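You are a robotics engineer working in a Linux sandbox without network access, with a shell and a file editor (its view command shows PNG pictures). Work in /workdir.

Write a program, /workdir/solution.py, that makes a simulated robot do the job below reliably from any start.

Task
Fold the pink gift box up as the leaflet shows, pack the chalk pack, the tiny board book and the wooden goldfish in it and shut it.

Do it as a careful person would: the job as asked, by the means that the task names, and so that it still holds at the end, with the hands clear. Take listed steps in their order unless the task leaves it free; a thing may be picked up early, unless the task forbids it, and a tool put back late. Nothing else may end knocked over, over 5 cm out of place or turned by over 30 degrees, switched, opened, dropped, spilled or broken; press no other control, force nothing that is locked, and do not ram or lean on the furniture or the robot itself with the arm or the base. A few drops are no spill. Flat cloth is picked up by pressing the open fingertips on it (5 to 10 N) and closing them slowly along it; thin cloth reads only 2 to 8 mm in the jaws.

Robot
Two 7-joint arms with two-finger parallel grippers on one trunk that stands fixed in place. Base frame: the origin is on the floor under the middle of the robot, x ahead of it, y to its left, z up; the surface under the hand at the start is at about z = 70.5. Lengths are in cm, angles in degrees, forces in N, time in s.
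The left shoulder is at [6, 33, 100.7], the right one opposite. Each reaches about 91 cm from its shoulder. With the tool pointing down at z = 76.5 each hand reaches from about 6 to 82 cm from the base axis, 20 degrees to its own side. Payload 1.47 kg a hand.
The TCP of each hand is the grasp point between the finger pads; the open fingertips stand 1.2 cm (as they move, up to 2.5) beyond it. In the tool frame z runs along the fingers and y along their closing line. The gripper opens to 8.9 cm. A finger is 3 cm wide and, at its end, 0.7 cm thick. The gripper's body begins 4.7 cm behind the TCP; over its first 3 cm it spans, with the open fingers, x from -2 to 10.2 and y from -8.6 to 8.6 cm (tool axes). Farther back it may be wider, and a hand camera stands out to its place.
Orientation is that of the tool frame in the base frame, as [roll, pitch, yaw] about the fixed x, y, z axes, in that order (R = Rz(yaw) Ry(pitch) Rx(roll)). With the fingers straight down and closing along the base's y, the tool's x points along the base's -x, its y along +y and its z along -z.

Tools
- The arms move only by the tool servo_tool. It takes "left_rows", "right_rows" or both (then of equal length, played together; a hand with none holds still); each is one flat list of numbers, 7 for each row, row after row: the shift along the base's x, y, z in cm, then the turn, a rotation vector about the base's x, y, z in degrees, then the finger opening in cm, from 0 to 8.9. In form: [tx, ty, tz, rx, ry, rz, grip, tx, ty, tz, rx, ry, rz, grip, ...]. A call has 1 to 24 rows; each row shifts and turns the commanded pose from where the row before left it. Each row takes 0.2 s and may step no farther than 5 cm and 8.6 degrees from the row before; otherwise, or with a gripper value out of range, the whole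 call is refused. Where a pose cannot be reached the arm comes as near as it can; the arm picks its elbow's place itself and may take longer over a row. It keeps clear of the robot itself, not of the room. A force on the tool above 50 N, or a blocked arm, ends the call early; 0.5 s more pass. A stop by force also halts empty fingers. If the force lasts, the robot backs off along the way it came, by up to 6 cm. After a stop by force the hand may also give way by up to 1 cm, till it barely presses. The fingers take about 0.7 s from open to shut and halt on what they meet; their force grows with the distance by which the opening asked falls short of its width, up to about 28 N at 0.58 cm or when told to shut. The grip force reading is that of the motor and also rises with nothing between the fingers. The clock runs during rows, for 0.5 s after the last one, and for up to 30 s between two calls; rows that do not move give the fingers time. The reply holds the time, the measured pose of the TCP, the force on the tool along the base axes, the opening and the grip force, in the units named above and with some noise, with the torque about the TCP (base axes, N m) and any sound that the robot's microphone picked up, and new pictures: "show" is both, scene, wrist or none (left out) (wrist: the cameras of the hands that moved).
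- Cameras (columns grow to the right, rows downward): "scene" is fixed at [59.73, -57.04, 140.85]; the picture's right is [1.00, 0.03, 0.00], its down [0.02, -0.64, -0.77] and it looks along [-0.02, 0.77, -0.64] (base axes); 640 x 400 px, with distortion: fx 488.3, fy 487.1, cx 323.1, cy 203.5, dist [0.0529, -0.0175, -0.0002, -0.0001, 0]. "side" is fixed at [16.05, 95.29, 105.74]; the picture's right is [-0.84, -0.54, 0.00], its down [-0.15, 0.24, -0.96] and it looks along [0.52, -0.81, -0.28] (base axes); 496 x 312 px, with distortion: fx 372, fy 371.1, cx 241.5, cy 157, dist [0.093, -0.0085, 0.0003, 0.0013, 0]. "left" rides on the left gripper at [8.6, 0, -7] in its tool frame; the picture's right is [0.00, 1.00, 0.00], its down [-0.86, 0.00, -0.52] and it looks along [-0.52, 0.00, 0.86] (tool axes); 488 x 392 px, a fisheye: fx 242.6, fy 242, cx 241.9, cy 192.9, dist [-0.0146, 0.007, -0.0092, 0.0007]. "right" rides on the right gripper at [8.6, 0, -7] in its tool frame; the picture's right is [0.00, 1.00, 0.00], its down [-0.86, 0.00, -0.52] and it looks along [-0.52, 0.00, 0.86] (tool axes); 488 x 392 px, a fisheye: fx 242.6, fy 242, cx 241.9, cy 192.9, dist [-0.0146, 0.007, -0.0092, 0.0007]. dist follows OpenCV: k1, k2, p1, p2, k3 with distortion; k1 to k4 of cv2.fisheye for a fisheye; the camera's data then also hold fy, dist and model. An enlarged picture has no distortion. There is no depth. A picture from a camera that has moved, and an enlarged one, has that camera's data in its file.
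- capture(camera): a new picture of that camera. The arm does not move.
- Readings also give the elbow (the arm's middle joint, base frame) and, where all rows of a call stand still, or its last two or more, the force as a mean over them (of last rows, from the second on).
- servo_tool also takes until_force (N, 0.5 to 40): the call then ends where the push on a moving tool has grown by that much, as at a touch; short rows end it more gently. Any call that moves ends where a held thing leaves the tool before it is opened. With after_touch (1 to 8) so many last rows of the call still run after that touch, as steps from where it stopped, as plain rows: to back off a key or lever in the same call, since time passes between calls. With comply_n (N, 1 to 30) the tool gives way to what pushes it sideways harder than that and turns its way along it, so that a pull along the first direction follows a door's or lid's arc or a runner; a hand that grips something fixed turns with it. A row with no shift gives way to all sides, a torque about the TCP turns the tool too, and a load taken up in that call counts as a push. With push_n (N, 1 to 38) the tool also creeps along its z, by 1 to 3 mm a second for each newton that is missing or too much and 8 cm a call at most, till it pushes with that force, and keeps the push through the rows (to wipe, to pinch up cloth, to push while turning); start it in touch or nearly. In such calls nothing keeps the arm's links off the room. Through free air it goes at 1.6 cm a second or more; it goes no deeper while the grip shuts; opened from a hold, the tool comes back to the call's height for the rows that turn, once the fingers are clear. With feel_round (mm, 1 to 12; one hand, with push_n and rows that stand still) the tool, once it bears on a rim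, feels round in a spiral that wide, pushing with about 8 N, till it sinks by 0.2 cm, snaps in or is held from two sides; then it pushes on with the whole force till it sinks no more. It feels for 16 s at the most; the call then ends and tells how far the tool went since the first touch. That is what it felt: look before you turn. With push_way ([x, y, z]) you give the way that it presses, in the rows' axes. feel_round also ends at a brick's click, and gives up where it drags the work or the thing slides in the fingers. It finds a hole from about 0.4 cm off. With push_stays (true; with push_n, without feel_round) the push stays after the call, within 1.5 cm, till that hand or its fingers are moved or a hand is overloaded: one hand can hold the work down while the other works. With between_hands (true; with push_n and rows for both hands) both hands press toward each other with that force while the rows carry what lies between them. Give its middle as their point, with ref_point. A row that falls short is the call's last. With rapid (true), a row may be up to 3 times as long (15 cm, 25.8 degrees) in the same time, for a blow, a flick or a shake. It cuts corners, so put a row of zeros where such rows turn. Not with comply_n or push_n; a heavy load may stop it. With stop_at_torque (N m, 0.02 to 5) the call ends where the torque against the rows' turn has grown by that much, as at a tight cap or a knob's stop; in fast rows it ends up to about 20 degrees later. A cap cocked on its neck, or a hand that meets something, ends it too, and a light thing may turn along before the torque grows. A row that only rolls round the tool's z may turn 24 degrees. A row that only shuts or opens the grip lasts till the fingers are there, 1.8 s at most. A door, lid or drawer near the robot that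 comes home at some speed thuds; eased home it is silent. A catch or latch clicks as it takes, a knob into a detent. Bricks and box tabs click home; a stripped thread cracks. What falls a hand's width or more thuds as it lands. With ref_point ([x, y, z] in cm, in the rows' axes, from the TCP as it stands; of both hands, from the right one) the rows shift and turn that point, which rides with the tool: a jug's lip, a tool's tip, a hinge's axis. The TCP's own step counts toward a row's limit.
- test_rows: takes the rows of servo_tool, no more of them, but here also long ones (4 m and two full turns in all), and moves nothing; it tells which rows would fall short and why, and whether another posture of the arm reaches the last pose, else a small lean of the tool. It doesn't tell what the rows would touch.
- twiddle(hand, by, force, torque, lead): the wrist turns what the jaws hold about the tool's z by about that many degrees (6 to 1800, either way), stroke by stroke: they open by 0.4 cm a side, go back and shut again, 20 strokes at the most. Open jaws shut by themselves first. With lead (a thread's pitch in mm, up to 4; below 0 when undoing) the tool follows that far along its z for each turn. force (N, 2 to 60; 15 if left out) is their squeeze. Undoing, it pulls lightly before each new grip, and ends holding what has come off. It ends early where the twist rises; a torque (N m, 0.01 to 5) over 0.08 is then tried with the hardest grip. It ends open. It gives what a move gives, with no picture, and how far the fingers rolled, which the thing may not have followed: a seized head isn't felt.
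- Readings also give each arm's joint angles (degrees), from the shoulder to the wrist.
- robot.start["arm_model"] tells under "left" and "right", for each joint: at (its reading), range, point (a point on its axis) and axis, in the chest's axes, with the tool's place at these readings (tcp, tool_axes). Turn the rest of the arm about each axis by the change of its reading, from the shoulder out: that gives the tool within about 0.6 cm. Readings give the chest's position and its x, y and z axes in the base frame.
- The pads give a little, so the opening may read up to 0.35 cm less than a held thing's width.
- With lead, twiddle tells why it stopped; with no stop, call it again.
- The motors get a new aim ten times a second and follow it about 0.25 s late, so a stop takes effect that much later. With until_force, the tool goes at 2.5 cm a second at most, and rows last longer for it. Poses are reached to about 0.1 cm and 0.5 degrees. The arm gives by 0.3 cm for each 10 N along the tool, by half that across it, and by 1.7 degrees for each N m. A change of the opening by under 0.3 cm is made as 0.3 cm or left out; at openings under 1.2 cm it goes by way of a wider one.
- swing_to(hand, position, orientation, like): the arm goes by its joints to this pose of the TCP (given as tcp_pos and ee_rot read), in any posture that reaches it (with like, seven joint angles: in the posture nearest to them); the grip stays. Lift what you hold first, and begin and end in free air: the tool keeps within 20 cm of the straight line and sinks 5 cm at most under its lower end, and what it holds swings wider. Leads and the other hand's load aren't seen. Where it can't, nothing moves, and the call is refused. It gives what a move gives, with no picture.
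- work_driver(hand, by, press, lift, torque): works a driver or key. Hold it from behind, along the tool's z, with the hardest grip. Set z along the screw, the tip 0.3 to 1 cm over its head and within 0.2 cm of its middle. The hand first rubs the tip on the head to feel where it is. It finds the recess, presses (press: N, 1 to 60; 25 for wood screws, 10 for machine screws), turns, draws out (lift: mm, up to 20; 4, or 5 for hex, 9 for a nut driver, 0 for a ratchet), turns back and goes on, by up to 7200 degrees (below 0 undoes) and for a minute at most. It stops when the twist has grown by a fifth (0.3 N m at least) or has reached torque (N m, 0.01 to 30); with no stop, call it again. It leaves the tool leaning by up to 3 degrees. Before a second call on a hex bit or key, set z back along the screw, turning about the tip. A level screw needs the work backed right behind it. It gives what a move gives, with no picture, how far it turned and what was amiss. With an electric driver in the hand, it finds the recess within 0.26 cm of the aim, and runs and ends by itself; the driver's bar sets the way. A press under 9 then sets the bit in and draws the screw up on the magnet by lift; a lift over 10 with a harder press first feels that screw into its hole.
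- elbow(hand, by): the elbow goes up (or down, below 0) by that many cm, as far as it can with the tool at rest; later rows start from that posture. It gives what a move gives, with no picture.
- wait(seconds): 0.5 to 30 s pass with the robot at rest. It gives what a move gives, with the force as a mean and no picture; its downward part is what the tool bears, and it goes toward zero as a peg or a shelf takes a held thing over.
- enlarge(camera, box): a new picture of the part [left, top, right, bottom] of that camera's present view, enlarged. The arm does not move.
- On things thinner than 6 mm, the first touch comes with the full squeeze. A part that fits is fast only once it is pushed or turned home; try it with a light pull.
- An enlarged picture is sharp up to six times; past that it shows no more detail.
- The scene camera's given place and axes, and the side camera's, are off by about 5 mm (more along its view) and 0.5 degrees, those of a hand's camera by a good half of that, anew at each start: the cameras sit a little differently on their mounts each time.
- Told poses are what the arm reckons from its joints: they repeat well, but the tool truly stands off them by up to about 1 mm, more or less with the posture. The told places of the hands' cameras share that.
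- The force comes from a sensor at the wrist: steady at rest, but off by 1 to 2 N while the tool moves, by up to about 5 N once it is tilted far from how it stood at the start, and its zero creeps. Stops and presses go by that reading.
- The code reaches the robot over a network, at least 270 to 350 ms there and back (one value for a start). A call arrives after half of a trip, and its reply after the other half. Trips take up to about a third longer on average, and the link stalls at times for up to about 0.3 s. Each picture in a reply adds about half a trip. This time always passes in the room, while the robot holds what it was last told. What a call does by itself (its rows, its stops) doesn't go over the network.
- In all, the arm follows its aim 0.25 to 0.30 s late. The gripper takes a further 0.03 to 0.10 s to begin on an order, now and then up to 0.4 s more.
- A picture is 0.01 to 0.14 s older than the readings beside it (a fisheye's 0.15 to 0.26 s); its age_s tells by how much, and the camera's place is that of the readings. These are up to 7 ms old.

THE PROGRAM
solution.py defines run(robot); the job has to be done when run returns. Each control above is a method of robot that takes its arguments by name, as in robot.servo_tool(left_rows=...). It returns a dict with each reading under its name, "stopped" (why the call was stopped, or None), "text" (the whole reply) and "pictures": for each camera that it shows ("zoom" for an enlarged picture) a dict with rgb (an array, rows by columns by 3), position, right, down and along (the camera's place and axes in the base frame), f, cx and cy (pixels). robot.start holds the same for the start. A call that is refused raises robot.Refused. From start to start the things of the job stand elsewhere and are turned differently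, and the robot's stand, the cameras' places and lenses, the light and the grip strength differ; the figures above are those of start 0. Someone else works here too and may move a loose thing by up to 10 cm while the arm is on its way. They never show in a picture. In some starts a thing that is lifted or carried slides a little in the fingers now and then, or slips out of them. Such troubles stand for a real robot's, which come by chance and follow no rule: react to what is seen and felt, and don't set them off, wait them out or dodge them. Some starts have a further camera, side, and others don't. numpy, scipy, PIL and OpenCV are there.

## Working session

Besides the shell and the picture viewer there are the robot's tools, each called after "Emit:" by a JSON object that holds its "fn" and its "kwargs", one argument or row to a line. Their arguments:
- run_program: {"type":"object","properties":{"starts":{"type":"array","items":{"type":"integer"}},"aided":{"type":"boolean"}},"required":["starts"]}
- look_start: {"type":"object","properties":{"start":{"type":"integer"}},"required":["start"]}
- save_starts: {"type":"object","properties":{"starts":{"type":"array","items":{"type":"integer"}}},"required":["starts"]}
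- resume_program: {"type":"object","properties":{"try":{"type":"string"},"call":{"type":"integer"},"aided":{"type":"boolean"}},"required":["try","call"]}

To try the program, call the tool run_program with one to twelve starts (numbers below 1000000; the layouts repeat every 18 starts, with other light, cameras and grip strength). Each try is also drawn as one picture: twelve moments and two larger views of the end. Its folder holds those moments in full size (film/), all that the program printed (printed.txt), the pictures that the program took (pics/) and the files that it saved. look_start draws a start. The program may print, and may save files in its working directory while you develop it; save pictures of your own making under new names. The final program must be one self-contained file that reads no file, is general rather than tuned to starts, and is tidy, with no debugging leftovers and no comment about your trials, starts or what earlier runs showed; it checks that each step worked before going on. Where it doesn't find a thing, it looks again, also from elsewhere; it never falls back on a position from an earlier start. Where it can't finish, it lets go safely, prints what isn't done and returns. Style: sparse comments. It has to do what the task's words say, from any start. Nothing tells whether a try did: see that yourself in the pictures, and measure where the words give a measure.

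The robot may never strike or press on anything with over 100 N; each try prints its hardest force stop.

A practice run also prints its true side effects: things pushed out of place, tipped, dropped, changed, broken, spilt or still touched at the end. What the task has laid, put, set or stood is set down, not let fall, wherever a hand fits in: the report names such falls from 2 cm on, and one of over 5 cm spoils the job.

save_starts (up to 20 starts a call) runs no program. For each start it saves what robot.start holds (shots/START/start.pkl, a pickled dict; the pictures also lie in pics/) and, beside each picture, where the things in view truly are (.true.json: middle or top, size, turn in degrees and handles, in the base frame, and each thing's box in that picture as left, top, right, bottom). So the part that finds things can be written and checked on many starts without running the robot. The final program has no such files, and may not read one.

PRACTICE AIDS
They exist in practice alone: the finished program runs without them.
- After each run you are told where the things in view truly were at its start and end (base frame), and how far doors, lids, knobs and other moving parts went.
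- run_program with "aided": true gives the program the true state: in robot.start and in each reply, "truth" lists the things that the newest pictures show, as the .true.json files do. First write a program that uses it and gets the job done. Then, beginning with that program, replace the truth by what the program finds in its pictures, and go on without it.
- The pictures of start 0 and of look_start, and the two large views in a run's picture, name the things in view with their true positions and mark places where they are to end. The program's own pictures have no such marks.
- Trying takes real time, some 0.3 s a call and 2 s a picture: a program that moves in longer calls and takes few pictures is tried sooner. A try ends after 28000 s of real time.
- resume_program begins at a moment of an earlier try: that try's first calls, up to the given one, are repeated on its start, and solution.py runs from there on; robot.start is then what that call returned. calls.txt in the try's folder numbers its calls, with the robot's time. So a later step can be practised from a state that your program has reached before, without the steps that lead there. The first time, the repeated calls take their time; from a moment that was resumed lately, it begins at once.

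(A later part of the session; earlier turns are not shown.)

Emit:
{"fn": "run_program", "kwargs": {
  "starts": [207,209,210,211],
  "aided": true
}}

```text
start 207: the program ran to its end; ended at 521 s after 177 calls; force stops 0; side effects: gift box front is still touched; picture: runs/078_start207/film.png
truly, at the start (base frame, cm): pink gift box middle [57.0, 28.5, 70.6], turned -115.0 degrees; chalk pack middle [60.9, -6.7, 71.9], turned -101.0 degrees; pink gift box inside top [57.4, 28.4, 70.8], turned -115.0 degrees; tiny board book middle [55.3, -16.9, 71.9], turned -84.0 degrees; wooden goldfish middle [52.1, -5.4, 71.9], turned -88.0 degrees; pink gift box front wall middle [49.5, 32.0, 70.6], turned to 0.0 degrees (shut 90.0, open 0.0); pink gift box left front ear middle [54.1, 41.8, 70.6], turned to -0.0 degrees (shut 90.0, open 0.0); wooden play tray middle [55.7, -12.4, 71.2], turned -96.0 degrees; pink gift box left outer wall middle [61.9, 39.2, 70.6], turned to -0.0 degrees (shut 90.0, open 0.0); pink gift box right front ear middle [45.0, 22.1, 70.6], turned to -0.0 degrees (shut 90.0, open 0.0); pink gift box left wall top middle [63.2, 42.2, 70.6], turned to 0.0 degrees (shut 90.0, open 0.0); pink gift box left inner wall middle [64.6, 45.1, 70.6], turned to 0.0 degrees (shut 90.0, open 0.0); pink gift box right outer wall middle [52.1, 17.9, 70.6], turned to -0.0 degrees (shut 90.0, open 0.0); pink gift box back wall middle [64.6, 25.1, 70.6], turned to -0.0 degrees (shut 90.0, open 0.0); pink gift box left back ear middle [68.9, 35.0, 70.6], turned to 0.0 degrees (shut 90.0, open 0.0); pink gift box right wall top middle [50.7, 14.9, 70.6], turned to 0.0 degrees (shut 90.0, open 0.0)
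truly, at the end (base frame, cm): pink gift box middle [51.8, 29.9, 70.6], turned -83.0 degrees; chalk pack middle [60.9, -6.7, 71.9], turned -101.0 degrees; pink gift box inside top [52.2, 29.9, 70.8], turned -83.0 degrees; tiny board book middle [55.3, -16.9, 71.9], turned -84.0 degrees; wooden goldfish middle [52.1, -5.4, 71.9], turned -88.0 degrees; pink gift box right front ear middle [49.7, 21.0, 73.4], turned to 88.0 degrees (shut 90.0, open 0.0); pink gift box front wall middle [46.4, 29.3, 73.5], turned to 89.8 degrees (shut 90.0, open 0.0); pink gift box right outer wall middle [53.1, 18.2, 70.7], turned to 0.5 degrees (shut 90.0, open 0.0); pink gift box right back ear middle [56.6, 21.6, 73.9], turned to 82.8 degrees (shut 90.0, open 0.0); pink gift box right wall top middle [53.5, 15.0, 70.7], turned to 0.1 degrees (shut 90.0, open 0.0); pink gift box back wall middle [57.8, 30.6, 73.5], turned to 76.1 degrees (shut 90.0, open 0.0); pink gift box left front ear middle [47.8, 38.1, 73.4], turned to 87.3 degrees (shut 90.0, open 0.0); pink gift box right inner wall middle [53.9, 11.8, 70.7], turned to 0.0 degrees (shut 90.0, open 0.0); pink gift box right lid wing middle [61.1, 21.1, 81.4], turned to 0.0 degrees (shut 90.0, open 0.0); pink gift box lid middle [59.9, 30.8, 81.3], turned to -1.3 degrees (shut 90.0, open 0.0); pink gift box left back ear middle [54.5, 38.9, 73.9], turned to 86.9 degrees (shut 90.0, open 0.0)
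truly, parts that move: pink gift box front wall turns from 90 (shut) to 0 (open) degrees: 0 at the start, 0 to 139.4 on the way, 89.8 at the end; pink gift box left front ear turns from 90 (shut) to 0 (open) degrees: -0 at the start, -9.5 to 87.6 on the way, 87.3 at the end; pink gift box left outer wall turns from 90 (shut) to 0 (open) degrees: -0 at the start, -2.5 to 0.4 on the way, 0 at the end; pink gift box right front ear turns from 90 (shut) to 0 (open) degrees: -0 at the start, -9.5 to 88.4 on the way, 88 at the end; pink gift box left wall top turns from 90 (shut) to 0 (open) degrees: 0 at the start, -0.6 to 0 on the way, -0 at the end; pink gift box left inner wall turns from 90 (shut) to 0 (open) degrees: 0 at the start, -0.3 to 0 on the way, 0 at the end; pink gift box right outer wall turns from 90 (shut) to 0 (open) degrees: -0 at the start, -0 to 0.6 on the way, 0.5 at the end; pink gift box back wall turns from 90 (shut) to 0 (open) degrees: -0 at the start, -0 to 140.8 on the way, 76.1 at the end

start 209: the program ran to its end; ended at 140 s after 41 calls; force stops 0; side effects: gift box is still touched; picture: runs/078_start209/film.png
truly, at the start (base frame, cm): pink gift box middle [59.7, 20.1, 70.6], turned -92.0 degrees; chalk pack middle [56.6, -21.5, 71.9], turned 86.0 degrees; pink gift box inside top [60.1, 20.1, 70.8], turned -92.0 degrees; tiny board book middle [61.0, -10.7, 71.9], turned 103.0 degrees; wooden goldfish middle [65.5, -21.7, 71.9], turned 99.0 degrees; pink gift box front wall middle [51.4, 20.3, 70.6], turned to 0.0 degrees (shut 90.0, open 0.0); pink gift box left front ear middle [51.9, 31.2, 70.6], turned to -0.0 degrees (shut 90.0, open 0.0); pink gift box right front ear middle [51.2, 9.4,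 70.6], turned to -0.0 degrees (shut 90.0, open 0.0); pink gift box left outer wall middle [60.0, 31.8, 70.6], turned to -0.0 degrees (shut 90.0, open 0.0); pink gift box left wall top middle [60.1, 35.1, 70.6], turned to 0.0 degrees (shut 90.0, open 0.0); pink gift box right outer wall middle [59.4, 8.3, 70.6], turned to -0.0 degrees (shut 90.0, open 0.0); pink gift box left inner wall middle [60.2, 38.2, 70.6], turned to 0.0 degrees (shut 90.0, open 0.0); pink gift box back wall middle [68.0, 19.8, 70.6], turned to -0.0 degrees (shut 90.0, open 0.0); pink gift box right wall top middle [59.3, 5.1, 70.6], turned to 0.0 degrees (shut 90.0, open 0.0); pink gift box left back ear middle [68.2, 30.7, 70.6], turned to 0.0 degrees (shut 90.0, open 0.0); pink gift box right inner wall middle [59.2, 1.9, 70.6], turned to 0.0 degrees (shut 90.0, open 0.0)
truly, at the end (base frame, cm): pink gift box middle [60.2, 20.1, 70.6], turned -91.0 degrees; chalk pack middle [56.6, -21.5, 71.9], turned 86.0 degrees; pink gift box inside top [60.6, 20.1, 70.8], turned -91.0 degrees; tiny board book middle [61.0, -10.7, 71.9], turned 103.0 degrees; wooden goldfish middle [65.5, -21.7, 71.9], turned 99.0 degrees; pink gift box back wall middle [68.5, 19.9, 70.7], turned to 0.0 degrees (shut 90.0, open 0.0); pink gift box left outer wall middle [60.4, 31.9, 70.7], turned to 0.0 degrees (shut 90.0, open 0.0); pink gift box left back ear middle [68.6, 30.8, 70.7], turned to 0.0 degrees (shut 90.0, open 0.0); pink gift box front wall middle [51.9, 20.3, 70.6], turned to -0.0 degrees (shut 90.0, open 0.0); pink gift box left wall top middle [60.5, 35.1, 70.7], turned to -0.0 degrees (shut 90.0, open 0.0); pink gift box left front ear middle [52.3, 31.2, 70.7], turned to 0.0 degrees (shut 90.0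, open 0.0); pink gift box lid middle [76.6, 19.8, 70.7], turned to -0.0 degrees (shut 90.0, open 0.0); left birch drawer middle [63.1, 19.4, 59.1], slid to 0.0 (shut 0.0, open 30.4); pink gift box right back ear middle [68.1, 9.1, 70.7], turned to 0.0 degrees (shut 90.0, open 0.0); pink gift box right outer wall middle [59.9, 8.4, 70.7], turned to 0.0 degrees (shut 90.0, open 0.0); pink gift box left lid wing middle [76.9, 29.6, 70.7], turned to 0.0 degrees (shut 90.0, open 0.0)
truly, parts that move: pink gift box front wall turns from 90 (shut) to 0 (open) degrees: 0 at the start, 0 to 0 on the way, -0 at the end; pink gift box left front ear turns from 90 (shut) to 0 (open) degrees: -0 at the start, -0 to -0 on the way, 0 at the end; pink gift box right front ear turns from 90 (shut) to 0 (open) degrees: -0 at the start, -0 to -0 on the way, 0 at the end; pink gift box left outer wall turns from 90 (shut) to 0 (open) degrees: -0 at the start, -0 to -0 on the way, 0 at the end; pink gift box left wall top turns from 90 (shut) to 0 (open) degrees: 0 at the start, 0 to 0 on the way, -0 at the end; pink gift box right outer wall turns from 90 (shut) to 0 (open) degrees: -0 at the start, -0 to -0 on the way, 0 at the end; pink gift box left inner wall turns from 90 (shut) to 0 (open) degrees: 0 at the start, 0 to 0 on the way, 0 at the end; pink gift box back wall turns from 90 (shut) to 0 (open) degrees: -0 at the start, -0 to -0 on the way, 0 at the end

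start 210: the program ran to its end; ended at 1215 s after 418 calls; force stops 0; side effects: none; picture: runs/078_start210/film.png
truly, at the start (base frame, cm): pink gift box middle [59.5, 20.1, 70.6], turned -79.0 degrees; chalk pack middle [49.4, -23.4, 71.9], turned 77.0 degrees; pink gift box inside top [59.9, 20.2, 70.8], turned -79.0 degrees; tiny board book middle [55.4, -13.5, 71.9], turned 94.0 degrees; wooden goldfish middle [58.1, -25.1, 71.9], turned 90.0 degrees; pink gift box front wall middle [51.4, 18.5, 70.6], turned to 0.0 degrees (shut 90.0, open 0.0); pink gift box left front ear middle [49.4, 29.2, 70.6], turned to -0.0 degrees (shut 90.0, open 0.0); wooden play tray middle [54.8, -17.9, 71.2], turned 82.0 degrees; pink gift box left outer wall middle [57.2, 31.6, 70.6], turned to -0.0 degrees (shut 90.0, open 0.0); pink gift box left wall top middle [56.6, 34.8, 70.6], turned to 0.0 degrees (shut 90.0, open 0.0); pink gift box right front ear middle [53.6, 7.9, 70.6], turned to -0.0 degrees (shut 90.0, open 0.0); pink gift box left inner wall middle [56.0, 37.9, 70.6], turned to 0.0 degrees (shut 90.0, open 0.0); pink gift box back wall middle [67.7, 21.7, 70.6], turned to -0.0 degrees (shut 90.0, open 0.0); pink gift box right outer wall middle [61.8, 8.6, 70.6], turned to -0.0 degrees (shut 90.0, open 0.0); pink gift box left back ear middle [65.4, 32.3, 70.6], turned to 0.0 degrees (shut 90.0, open 0.0); pink gift box right wall top middle [62.4, 5.4, 70.6], turned to 0.0 degrees (shut 90.0, open 0.0)
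truly, at the end (base frame, cm): pink gift box middle [49.6, 26.1, 70.6], turned -109.0 degrees; chalk pack middle [52.2, 30.1, 71.6], turned 156.0 degrees; pink gift box inside top [50.0, 25.9, 70.8], turned -109.0 degrees; tiny board book middle [49.3, 21.6, 71.6], turned 76.0 degrees; wooden goldfish middle [50.0, 26.4, 71.6], turned 162.0 degrees; pink gift box left wall top middle [52.4, 34.1, 76.5], turned to 86.9 degrees (shut 90.0, open 0.0); pink gift box lid middle [49.7, 26.0, 76.2], turned to 91.5 degrees (shut 90.0, open 0.0); pink gift box left lid wing middle [52.2, 33.2, 74.1], turned to 92.1 degrees (shut 90.0, open 0.0); pink gift box left front ear middle [49.5, 35.1, 73.4], turned to 89.5 degrees (shut 90.0, open 0.0); pink gift box right wall top middle [46.9, 18.0, 76.5], turned to 87.1 degrees (shut 90.0, open 0.0); pink gift box left inner wall middle [52.3, 33.8, 73.6], turned to 92.4 degrees (shut 90.0, open 0.0); pink gift box left outer wall middle [52.5, 34.4, 73.6], turned to 89.5 degrees (shut 90.0, open 0.0); pink gift box left back ear middle [55.2, 33.1, 73.4], turned to 89.5 degrees (shut 90.0, open 0.0); pink gift box front wall middle [44.5, 27.8, 73.5], turned to 89.4 degrees (shut 90.0, open 0.0); pink gift box tuck flap middle [44.8, 27.7, 73.4], turned to 88.0 degrees (shut 90.0, open 0.0); pink gift box right front ear middle [44.0, 19.0, 73.4], turned to 89.5 degrees (shut 90.0, open 0.0)
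truly, parts that move: pink gift box front wall turns from 90 (shut) to 0 (open) degrees: 0 at the start, 0 to 138.7 on the way, 89.4 at the end; pink gift box left front ear turns from 90 (shut) to 0 (open) degrees: -0 at the start, -8.2 to 90 on the way, 89.5 at the end; pink gift box left outer wall turns from 90 (shut) to 0 (open) degrees: -0 at the start, -0 to 90.4 on the way, 89.5 at the end; pink gift box left wall top turns from 90 (shut) to 0 (open) degrees: 0 at the start, 0 to 89.6 on the way, 86.9 at the end; pink gift box right front ear turns from 90 (shut) to 0 (open) degrees: -0 at the start, -8.2 to 90 on the way, 89.5 at the end; pink gift box left inner wall turns from 90 (shut) to 0 (open) degrees: 0 at the start, 0 to 116.6 on the way, 92.4 at the end; pink gift box back wall turns from 90 (shut) to 0 (open) degrees: -0 at the start, -0 to 140.8 on the way, 91 at the end; pink gift box right outer wall turns from 90 (shut) to 0 (open) degrees: -0 at the start, -0 to 90.4 on the way, 89.5 at the end

start 211: the program ran to its end; ended at 549 s after 188 calls; force stops 0; side effects: gift box front is still touched; picture: runs/078_start211/film.png
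truly, at the start (base frame, cm): pink gift box middle [56.2, 24.7, 70.6], turned -126.0 degrees; chalk pack middle [61.2, -6.2, 71.9], turned -90.0 degrees; pink gift box inside top [56.5, 24.4, 70.8], turned -126.0 degrees; tiny board book middle [57.6, -17.3, 71.9], turned -73.0 degrees; wooden goldfish middle [52.3, -6.6, 71.9], turned -77.0 degrees; wooden play tray middle [57.2, -12.8, 71.2], turned -85.0 degrees; pink gift box front wall middle [49.6, 29.6, 70.6], turned to 0.0 degrees (shut 90.0, open 0.0); pink gift box right front ear middle [43.2, 20.7, 70.6], turned to -0.0 degrees (shut 90.0, open 0.0); green hexagon block middle [80.8, -19.9, 72.4], turned -39.0 degrees; pink gift box right outer wall middle [49.3, 15.2, 70.6], turned to -0.0 degrees (shut 90.0, open 0.0); blue cylinder block middle [80.8, -9.3, 72.4], turned -73.0 degrees; pink gift box right wall top middle [47.3, 12.6, 70.6], turned to 0.0 degrees (shut 90.0, open 0.0); yellow triangle block middle [83.5, -14.3, 72.4], turned -56.0 degrees; pink gift box right inner wall middle [45.5, 10.0, 70.6], turned to 0.0 degrees (shut 90.0, open 0.0); pink gift box left front ear middle [56.1, 38.3, 70.6], turned to -0.0 degrees (shut 90.0, open 0.0); pink gift box back wall middle [62.9, 19.7, 70.6], turned to -0.0 degrees (shut 90.0, open 0.0)
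truly, at the end (base frame, cm): pink gift box middle [52.7, 27.9, 70.6], turned -84.0 degrees; chalk pack middle [61.2, -6.2, 71.9], turned -90.0 degrees; pink gift box inside top [53.1, 28.0, 70.8], turned -84.0 degrees; tiny board book middle [57.6, -17.3, 71.9], turned -73.0 degrees; wooden goldfish middle [52.3, -6.6, 71.9], turned -77.0 degrees; pink gift box right front ear middle [50.6, 19.0, 73.4], turned to 84.6 degrees (shut 90.0, open 0.0); pink gift box front wall middle [47.3, 27.4, 73.5], turned to 89.8 degrees (shut 90.0, open 0.0); pink gift box right outer wall middle [53.9, 16.3, 70.7], turned to 0.7 degrees (shut 90.0, open 0.0); pink gift box right back ear middle [57.4, 19.7, 73.9], turned to 84.8 degrees (shut 90.0, open 0.0); pink gift box right wall top middle [54.3, 13.0, 70.7], turned to 0.0 degrees (shut 90.0, open 0.0); pink gift box back wall middle [58.7, 28.6, 73.5], turned to 75.6 degrees (shut 90.0, open 0.0); pink gift box left front ear middle [48.7, 36.3, 73.4], turned to 84.8 degrees (shut 90.0, open 0.0); pink gift box right inner wall middle [54.6, 9.9, 70.8], turned to -0.0 degrees (shut 90.0, open 0.0); pink gift box right lid wing middle [61.8, 19.1, 81.4], turned to 0.1 degrees (shut 90.0, open 0.0); pink gift box lid middle [60.7, 28.8, 81.4], turned to 0.2 degrees (shut 90.0, open 0.0); pink gift box left back ear middle [55.5, 37.0, 73.9], turned to 85.1 degrees (shut 90.0, open 0.0)
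truly, parts that move: pink gift box front wall turns from 90 (shut) to 0 (open) degrees: 0 at the start, 0 to 139.7 on the way, 89.8 at the end; pink gift box right front ear turns from 90 (shut) to 0 (open) degrees: -0 at the start, -10.1 to 84.8 on the way, 84.6 at the end; pink gift box right outer wall turns from 90 (shut) to 0 (open) degrees: -0 at the start, -0 to 0.8 on the way, 0.7 at the end; pink gift box right wall top turns from 90 (shut) to 0 (open) degrees: 0 at the start, 0 to 0.1 on the way, 0 at the end; pink gift box right inner wall turns from 90 (shut) to 0 (open) degrees: 0 at the start, 0 to 0 on the way, -0 at the end; pink gift box left front ear turns from 90 (shut) to 0 (open) degrees: -0 at the start, -10.1 to 85 on the way, 84.8 at the end; pink gift box back wall turns from 90 (shut) to 0 (open) degrees: -0 at the start, -0 to 139 on the way, 75.6 at the end; pink gift box left outer wall turns from 90 (shut) to 0 (open) degrees: -0 at the start, -0 to 0.8 on the way, 0.1 at the end
```

```bash
cd /workdir; for d in runs/078*; do echo "== $d"; grep -v "^ look\|plan" $d/log.txt | cut -c1-170 | grep -v " 0 n "; done
```

```text
== runs/078_start207
calibrate 0.000 [ 57.1   28.55 -24.58] err [0.1  0.05 0.13] [ 0.14  0.01 -0.06  0.07  0.29  0.3 ] [ 0.06  0.5   0.06  0.27 -0.06  0.21] 2.9s []
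survey edge 41.25 tray [ 55.75 -12.    84.     0.62] things cm2 954.875
   swing 69 look/go_to_look:1021 left [ 46  11 -33   3 -33 -19  30]
   swing 148 look/go_to_look:1021 left [ 54  11 -43   3 -25 -15  21]
# raise the left wall 1 n 177 t 520.5
Traceback (most recent call last):
  File "solution.py", line 1868, in run
    try: RESUME and _resume(robot); _run(robot)
                                    ~~~~^^^^^^^
  File "solution.py", line 1722, in run
    job.do()
    ~~~~~~^^
  File "solution.py", line 1708, in do
    self.fold_side(s)
    ~~~~~~~~~~~~~~^^^
  File "solution.py", line 1692, in fold_side
    self.work("raise the %s wall" % HAND[s], lambda: angle("outer") > 35 and angle("top", "inner") > 36, lambda n: self.raise_side(s))
    ~~~~~~~~~^^^^^^^^^^^^^^^^^^^^^^^^^^^^^^^^^^^^^^^^^^^^^^^^^^^^^^^^^^^^^^^^^^^^^^^^^^^^^^^^^^^^^^^^^^^^^^^^^^^^^^^^^^^^^^^^^^^^^^^^^
  File "solution.py", line 1821, in _logged_work
    _work(self, what, done, logged, look)
    ~~~~~^^^^^^^^^^^^^^^^^^^^^^^^^^^^^^^^
  File "solution.py", line 1677, in work
    step(attempt)
    ~~~~^^^^^^^^^
  File "solution.py", line 1817, in logged
    note("#", what, n, "n", CALLS[0], "t", self.bot.reading["t"]); _state(self); step(n)
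                                                                                 ~~~~^^^
  File "solution.py", line 1692, in <lambda>
    self.work("raise the %s wall" % HAND[s], lambda: angle("outer") > 35 and angle("top", "inner") > 36, lambda n: self.raise_side(s))
                                                                                                                   ~~~~~~~~~~~~~~~^^^
  File "solution.py", line 1375, in raise_side
    way = [side_way(*key) for key in between([(a - 8, b, 2.0)] * (a > 12) + keys, 7)]
                                             ~~~~~~~~~~~~~~~~~~^~~~~~~~~~
TypeError: can't multiply sequence by non-int of type 'numpy.bool'

END n 177 t 520.5
== runs/078_start209
   swing 3 survey:1038 left [-52   0  53   0  -1   0   1]
calibrate 0.000 [59.77 20.24 -1.64] err [ 0.07  0.14 -0.05] [-0.19  0.34 -0.18 -0.11  0.39 -0.01] [ 0.06 -0.36  0.37 -0.38  0.06 -0.02] 3.3s []
survey edge 57.5 tray [ 61.75 -15.25  93.     0.46] things cm2 522.4375
# fold the front wall 1 n 20 t 65.2
# fold the front wall 2 n 27 t 89.8
# fold the front wall 3 n 34 t 114.3
exit
END n 41 t 138.8
== runs/078_start210
   swing 3 survey:1038 left [-52   0  53   0  -1   0   1]
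calibrate 0.000 [59.56 20.04 11.19] err [ 0.06 -0.06  0.19] [ 0.23 -0.03  0.16  0.2   0.22 -0.1 ] [-0.31 -0.03 -0.31  0.04 -0.18 -0.21] 3.2s []
survey edge 41.0 tray [ 55.   -17.5   81.     0.61] things cm2 911.25
   swing 184 raise_side/steady/bring/slide/take_along/stand_back/go_to_look:1021 left [ 43   5 -37   2 -16  -7  13]
   ! 208 lock_side:1409 ['heard: click, click']
   swing 216 look/go_to_look:1021 left [-111  -58  125    3  -30  -19   24]
   ! 250 lock_side:1409 ['heard: click, click']
   swing 303 pack/take/seek_toy/go_to_look:1021 right [-42   2  40  -1   7   2  -5]
  toy wooden goldfish n 305 [ 58.  -25.5  90.    7.    3.5] ([58.1, -25.1, 71.9], 90)
  toy chalk pack n 318 [ 49.75  26.5  180.     8.     4.5 ] ([50.1, 26.7, 71.6], 0)
   swing 341 fold_wing/go_to_look:1021 right [ 61 -13 -69   0  30  -2 -20]
   swing 376 look/go_to_look:1021 left [ 40   6 -33   2 -20 -10  16]
   ! 394 shut/tuck/back_up/look/go_to_look:1017 ['left hand out of reach, approached as far as the arm can: row 13 (row 13: joint 6, 7 at its end (1 is at the shoulder); 
   swing 395 shut/tuck/back_up/look/go_to_look:1021 left [-49 -64  96  17 127 162 -95]
END n 418 t 1214.1
== runs/078_start211
   swing 3 survey:1038 left [-48   0  48   0  -1   0   1]
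calibrate 0.000 [ 56.29  24.72 -36.22] err [0.09 0.02 0.01] [-0.13  0.2   0.11  0.11  0.21  0.32] [-0.45  0.11  0.43 -0.21  0.18  0.12] 3.3s []
survey edge 41.25 tray [ 57.25 -12.5   96.     0.67] things cm2 947.3125
# raise the left wall 1 n 188 t 547.8
Traceback (most recent call last):
  File "solution.py", line 1868, in run
    try: RESUME and _resume(robot); _run(robot)
                                    ~~~~^^^^^^^
  File "solution.py", line 1722, in run
    job.do()
    ~~~~~~^^
  File "solution.py", line 1708, in do
    self.fold_side(s)
    ~~~~~~~~~~~~~~^^^
  File "solution.py", line 1692, in fold_side
    self.work("raise the %s wall" % HAND[s], lambda: angle("outer") > 35 and angle("top", "inner") > 36, lambda n: self.raise_side(s))
    ~~~~~~~~~^^^^^^^^^^^^^^^^^^^^^^^^^^^^^^^^^^^^^^^^^^^^^^^^^^^^^^^^^^^^^^^^^^^^^^^^^^^^^^^^^^^^^^^^^^^^^^^^^^^^^^^^^^^^^^^^^^^^^^^^^
  File "solution.py", line 1821, in _logged_work
    _work(self, what, done, logged, look)
    ~~~~~^^^^^^^^^^^^^^^^^^^^^^^^^^^^^^^^
  File "solution.py", line 1677, in work
    step(attempt)
    ~~~~^^^^^^^^^
  File "solution.py", line 1817, in logged
    note("#", what, n, "n", CALLS[0], "t", self.bot.reading["t"]); _state(self); step(n)
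                                                                                 ~~~~^^^
  File "solution.py", line 1692, in <lambda>
    self.work("raise the %s wall" % HAND[s], lambda: angle("outer") > 35 and angle("top", "inner") > 36, lambda n: self.raise_side(s))
                                                                                                                   ~~~~~~~~~~~~~~~^^^
  File "solution.py", line 1375, in raise_side
    way = [side_way(*key) for key in between([(a - 8, b, 2.0)] * (a > 12) + keys, 7)]
                                             ~~~~~~~~~~~~~~~~~~^~~~~~~~~~
TypeError: can't multiply sequence by non-int of type 'numpy.bool'

END n 188 t 547.8
```

```bash
cd /workdir; for d in runs/078_start207 runs/078_start211; do echo "== $d"; grep -B22 "Traceback" $d/log.txt | cut -c1-200; grep -A14 "raise the left wall 0" $d/trace.txt | cut -c1-200; done
```

```text
== runs/078_start207
 look 10 n 90 [47.1 29.5 24.6] d [ 0.  -0.1 -0.1] back=85(86) front=74(74) lid=27(25) err [ 0.08 -0.05 -0.17]  1.5s
# straighten the lid 0 n 90 t 259.6
 look 11 n 97 [47.2 29.3 24.5] d [ 0.2 -0.3 -0.2] back=82(83) front=90(90) err [ 0.05 -0.05 -0.33]  0.5s
 look 12 n 106 [47.4 29.4 24.2] d [ 0.1  0.1 -0.3] back=80(82) lid=-1(-2) err [-0.01 -0.11 -0.43]  0.7s
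# fold the right ears 0 n 106 t 309.6
  plan FOR_EARS -1 [48.75 30.   -6.  ] lack [0.] [0.] 0.5s
 look 13 n 111 [48.5 30.2 -5.8] d [-0.3  0.2  0.2] back=75(77) err [-0.02  0.24 -0.69]  0.4s
 look 14 n 118 [48.4 30.2 -5.5] d [-0.  -0.   0.3]  err [0.03 0.14 0.39]  0.3s
 look 15 n 128 [48.7 30.3 -5.6] d [ 0.2  0.1 -0.1] back=68(67) rbe=86(83) rfe=92(88) err [ 0.08  0.12 -0.02]  1.2s
# fold the left ears 0 n 128 t 378.8
  plan FOR_EARS 1 [48.75 28.    6.  ] lack [0.] [0.] 0.6s
 look 16 n 131 [48.6 27.8  5.4] d [-0.2 -0.2 -0.6]  err [0.07 0.04 0.02]  0.2s
 look 17 n 138 [48.6 27.7  5. ] d [ 0.  -0.1 -0.5]  err [ 0.1  -0.   -0.45]  0.4s
   swing 148 look/go_to_look:1021 left [ 54  11 -43   3 -25 -15  21]
 look 18 n 151 [48.8 27.8  5.1] d [0.2 0.2 0.1] back=67(68) lbe=90(87) lfe=93(87) err [ 0.06  0.05 -0.49]  1.0s
# square the lid 0 n 151 t 448.6
 look 19 n 159 [48.7 27.8  4.9] d [-0.  -0.  -0.2] back=81(82) lid=-1(-1) err [ 0.02 -0.06 -0.65]  0.9s
# raise the left wall 0 n 159 t 474.7
  plan FOR_SIDE 1 [51.75 30.    6.  ] lack [0.] [0.] 0.6s
 look 20 n 164 [51.6 29.8  5.8] d [-0.1 -0.2 -0.2] back=78(78) err [ 0.1   0.03 -0.61]  0.5s
 look 21 n 177 [51.9 29.9  6. ] d [0.3 0.1 0.2] li=-21 lo=-1 lt=18 err [ 0.05  0.   -0.52]  2.7s
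# raise the left wall 1 n 177 t 520.5
Traceback (most recent call last):
# raise the left wall 0 n 159 t 474.7
  plan FOR_SIDE 1 [51.75 30.    6.  ] lack [0.] [0.] 0.6s
     160 t478 raise_side/steady/bring/slide/ease:1135 R3 [-5.4  -4.13  2.92] F[0 0 6] w0.29 q[50,44,4,96,47,24,95]   
     161 t480 raise_side/steady/bring/slide/take_along/stand_back/go_to_look:1014 R1 [-5.41 -4.14  2.91] F[0 0 6] w0.29 q[50,44,4,96,47,24,95]   
     162 t481 raise_side/steady/bring/slide/take_along/stand_back/go_to_look:1017 L2 [-2.1  10.67 27.87] F[0 0 0] w8.87 q[-13,-20,-3,135,19,60,101] R0 [-5.41 -4.15  2.91] F[0 0 6] w0.29   
     163 t483 raise_side/steady/bring/look/views:1000 L5 [-5.15  8.88 27.77] F[0 0 0] w8.87 q[-13,-20,-3,135,19,60,101] R5 [-5.59 -4.16  2.87] F[-2 -1  7] w0.29 q[50,50,2,86,44,29,98]   
 look 20 n 164 [51.6 29.8  5.8] d [-0.1 -0.2 -0.2] back=78(78) err [ 0.1   0.03 -0.61]  0.5s
     165 t486 raise_side/steady/press:1128 R7 [-5.36 -4.01  2.87] F[-2 -1  8] w0.32 q[50,50,2,86,44,29,98] {'push_n': 9}  
     166 t488 raise_side/ease:1135 R3 [-5.33 -4.01  2.88] F[0 1 5] w0.29 q[50,50,2,86,44,29,99]   
     167 t490 raise_side/enter:985 R4 [-5.29 -4.42  3.71] F[0 0 0] w0.29 q[46,48,6,88,48,28,93]   
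     168 t495 raise_side:1385 L24 [-1.48 18.92  2.85] F[0 0 0] w4.97 q[-25,33,-12,113,43,64,-60] R0 [-5.33 -4.37  3.72] F[0 0 1] w0.29   
     169 t497 raise_side:1385 L3 [-1.47 17.51  2.3 ] F[0 2 3] w4.97 q[-24,32,-11,115,44,62,-60] R0 [-5.34 -4.41  3.66] F[0 0 0] w0.29   
     170 t498 raise_side/press:1128 R4 [-5.15 -4.04  3.16] F[-1 -4  7] w0.29 q[49,50,2,86,44,30,98]   
     171 t501 raise_side/press:1128 R7 [-5.13 -4.02  3.16] F[-1 -4  9] w0.29 q[49,50,2,85,44,30,98] {'push_n': 9}  
     172 t506 raise_side/leave:992 L24 [-1.49  8.71 10.59] F[0 0 0] w4.97 q[-17,10,-8,135,55,53,-57] R0 [-5.15 -3.97  3.15] F[ 0 -1  8] w0.29   
== runs/078_start211
 look 11 n 92 [50.  29.9  6.6] d [-0.  -0.1  0.1]  err [ 0.24 -0.04 -0.14]  0.2s
 look 12 n 101 [50.  29.9  6.4] d [-0.1  0.  -0.1] back=83(85) front=70(70) lid=32(30) err [ 0.18 -0.02 -0.28]  1.9s
# straighten the lid 0 n 101 t 287.3
 look 13 n 108 [50.3 29.5  6.1] d [ 0.3 -0.4 -0.3] back=79(80) front=90(90) err [ 0.17  0.01 -0.24]  0.5s
 look 14 n 117 [50.3 29.7  6.2] d [0.  0.2 0.1] back=79(80) lid=3(0) err [ 0.09  0.07 -0.63]  0.6s
# fold the right ears 0 n 117 t 341.0
  plan FOR_EARS -1 [50.75 30.   -6.  ] lack [0.] [0.] 0.5s
 look 15 n 122 [50.7 29.8 -6.1] d [-0.1 -0.2 -0.1]  err [ 0.19  0.03 -0.18]  0.5s
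 look 16 n 129 [50.7 30.  -6.5] d [ 0.   0.2 -0.4]  err [ 0.14  0.03 -0.1 ]  0.3s
 look 17 n 139 [50.9 30.1 -6.4] d [0.2 0.  0. ] back=71(69) rbe=88(85) rfe=89(85) err [ 0.12  0.05 -0.02]  1.1s
# fold the left ears 0 n 139 t 406.6
  plan FOR_EARS 1 [48.75 28.    6.  ] lack [0.] [0.] 0.6s
 look 18 n 144 [48.7 28.   5.8] d [-0.1  0.  -0.2]  err [ 0.19  0.12 -0.04]  0.3s
 look 19 n 151 [49.1 27.8  5.3] d [ 0.4 -0.2 -0.5]  err [ 0.15 -0.01 -0.08]  0.3s
 look 20 n 162 [49.2 27.8  5.5] d [0.2 0.  0.1] back=67(66) lbe=88(85) lfe=91(85) err [ 0.22  0.04 -0.39]  1.0s
# square the lid 0 n 162 t 476.6
 look 21 n 170 [49.1 27.8  5.4] d [-0.1 -0.  -0.1] back=81(80) lfe=91(85) lid=-2(-1) err [ 0.14  0.02 -0.47]  0.6s
# raise the left wall 0 n 170 t 502.5
  plan FOR_SIDE 1 [52.75 28.    6.  ] lack [0.] [0.] 0.5s
 look 22 n 175 [52.5 28.1  6.2] d [-0.2  0.1  0.2] back=77(76) lfe=91(85) err [ 0.23 -0.04  0.06]  0.4s
 look 23 n 188 [52.9 27.9  6.2] d [ 0.3 -0.1 -0.1] lfe=91(85) li=12 lo=-0 lt=10 err [0.16 0.03 0.27]  2.5s
# raise the left wall 1 n 188 t 547.8
Traceback (most recent call last):
# raise the left wall 0 n 170 t 502.5
  plan FOR_SIDE 1 [52.75 28.    6.  ] lack [0.] [0.] 0.5s
     171 t506 raise_side/steady/bring/slide/ease:1135 R3 [-5.67 -3.93  3.08] F[ 0 -1  5] w0.28 q[49,44,4,96,47,24,95]   
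     172 t507 raise_side/steady/bring/slide/take_along/stand_back/go_to_look:1014 R1 [-5.68 -3.94  3.07] F[ 0 -1  4] w0.28 q[49,44,4,96,47,24,95]   
     173 t508 raise_side/steady/bring/slide/take_along/stand_back/go_to_look:1017 L2 [-1.58  8.68 27.77] F[0 0 0] w8.88 q[-43,-21,26,133,30,63,95] R0 [-5.7  -3.94  3.07] F[1 0 4] w0.28   
     174 t510 raise_side/steady/bring/look/views:1000 L5 [-5.14  8.91 27.78] F[0 0 0] w8.88 q[-43,-21,26,133,30,63,95] R5 [-5.86 -3.84  3.05] F[-2  1  6] w0.32 q[48,49,2,88,44,30,96]   
 look 22 n 175 [52.5 28.1  6.2] d [-0.2  0.1  0.2] back=77(76) lfe=91(85) err [ 0.23 -0.04  0.06]  0.4s
     176 t514 raise_side/steady/press:1128 R7 [-5.58 -3.9   3.02] F[-2  0  9] w0.32 q[48,49,2,88,44,30,96] {'push_n': 9}  
     177 t515 raise_side/ease:1135 R3 [-5.56 -4.    3.06] F[0 1 4] w0.28 q[48,48,2,88,44,30,96]   
     178 t517 raise_side/enter:985 R4 [-5.66 -4.39  3.96] F[0 0 0] w0.28 q[44,47,6,91,48,28,90]   
     179 t523 raise_side:1385 L24 [-1.49 18.9   2.89] F[0 0 0] w5.04 q[-48,32,16,116,30,56,-50] R0 [-5.59 -4.33  4.01] F[0 0 1] w0.28   
     180 t524 raise_side:1385 L3 [-1.33 17.99  2.36] F[1 7 0] w5.16 q[-48,32,16,118,31,53,-50] R0 [-5.48 -4.85  3.82] F[-1 -7  1] w0.28   
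     181 t526 raise_side/press:1128 R4 [-5.16 -4.56  3.43] F[ -2 -13   8] w0.32 q[46,48,3,89,45,30,95]   
     182 t528 raise_side/press:1128 R7 [-5.18 -4.58  3.27] F[ -2 -12   8] w0.32 q[46,48,3,89,45,30,94] {'push_n': 9}  
     183 t534 raise_side/leave:992 L24 [-1.52  8.78 10.51] F[0 0 0] w5.04 q[-46,11,24,135,51,47,-52] R0 [-5.35 -3.97  3.23] F[ 0 -2  8] w0.28   
```

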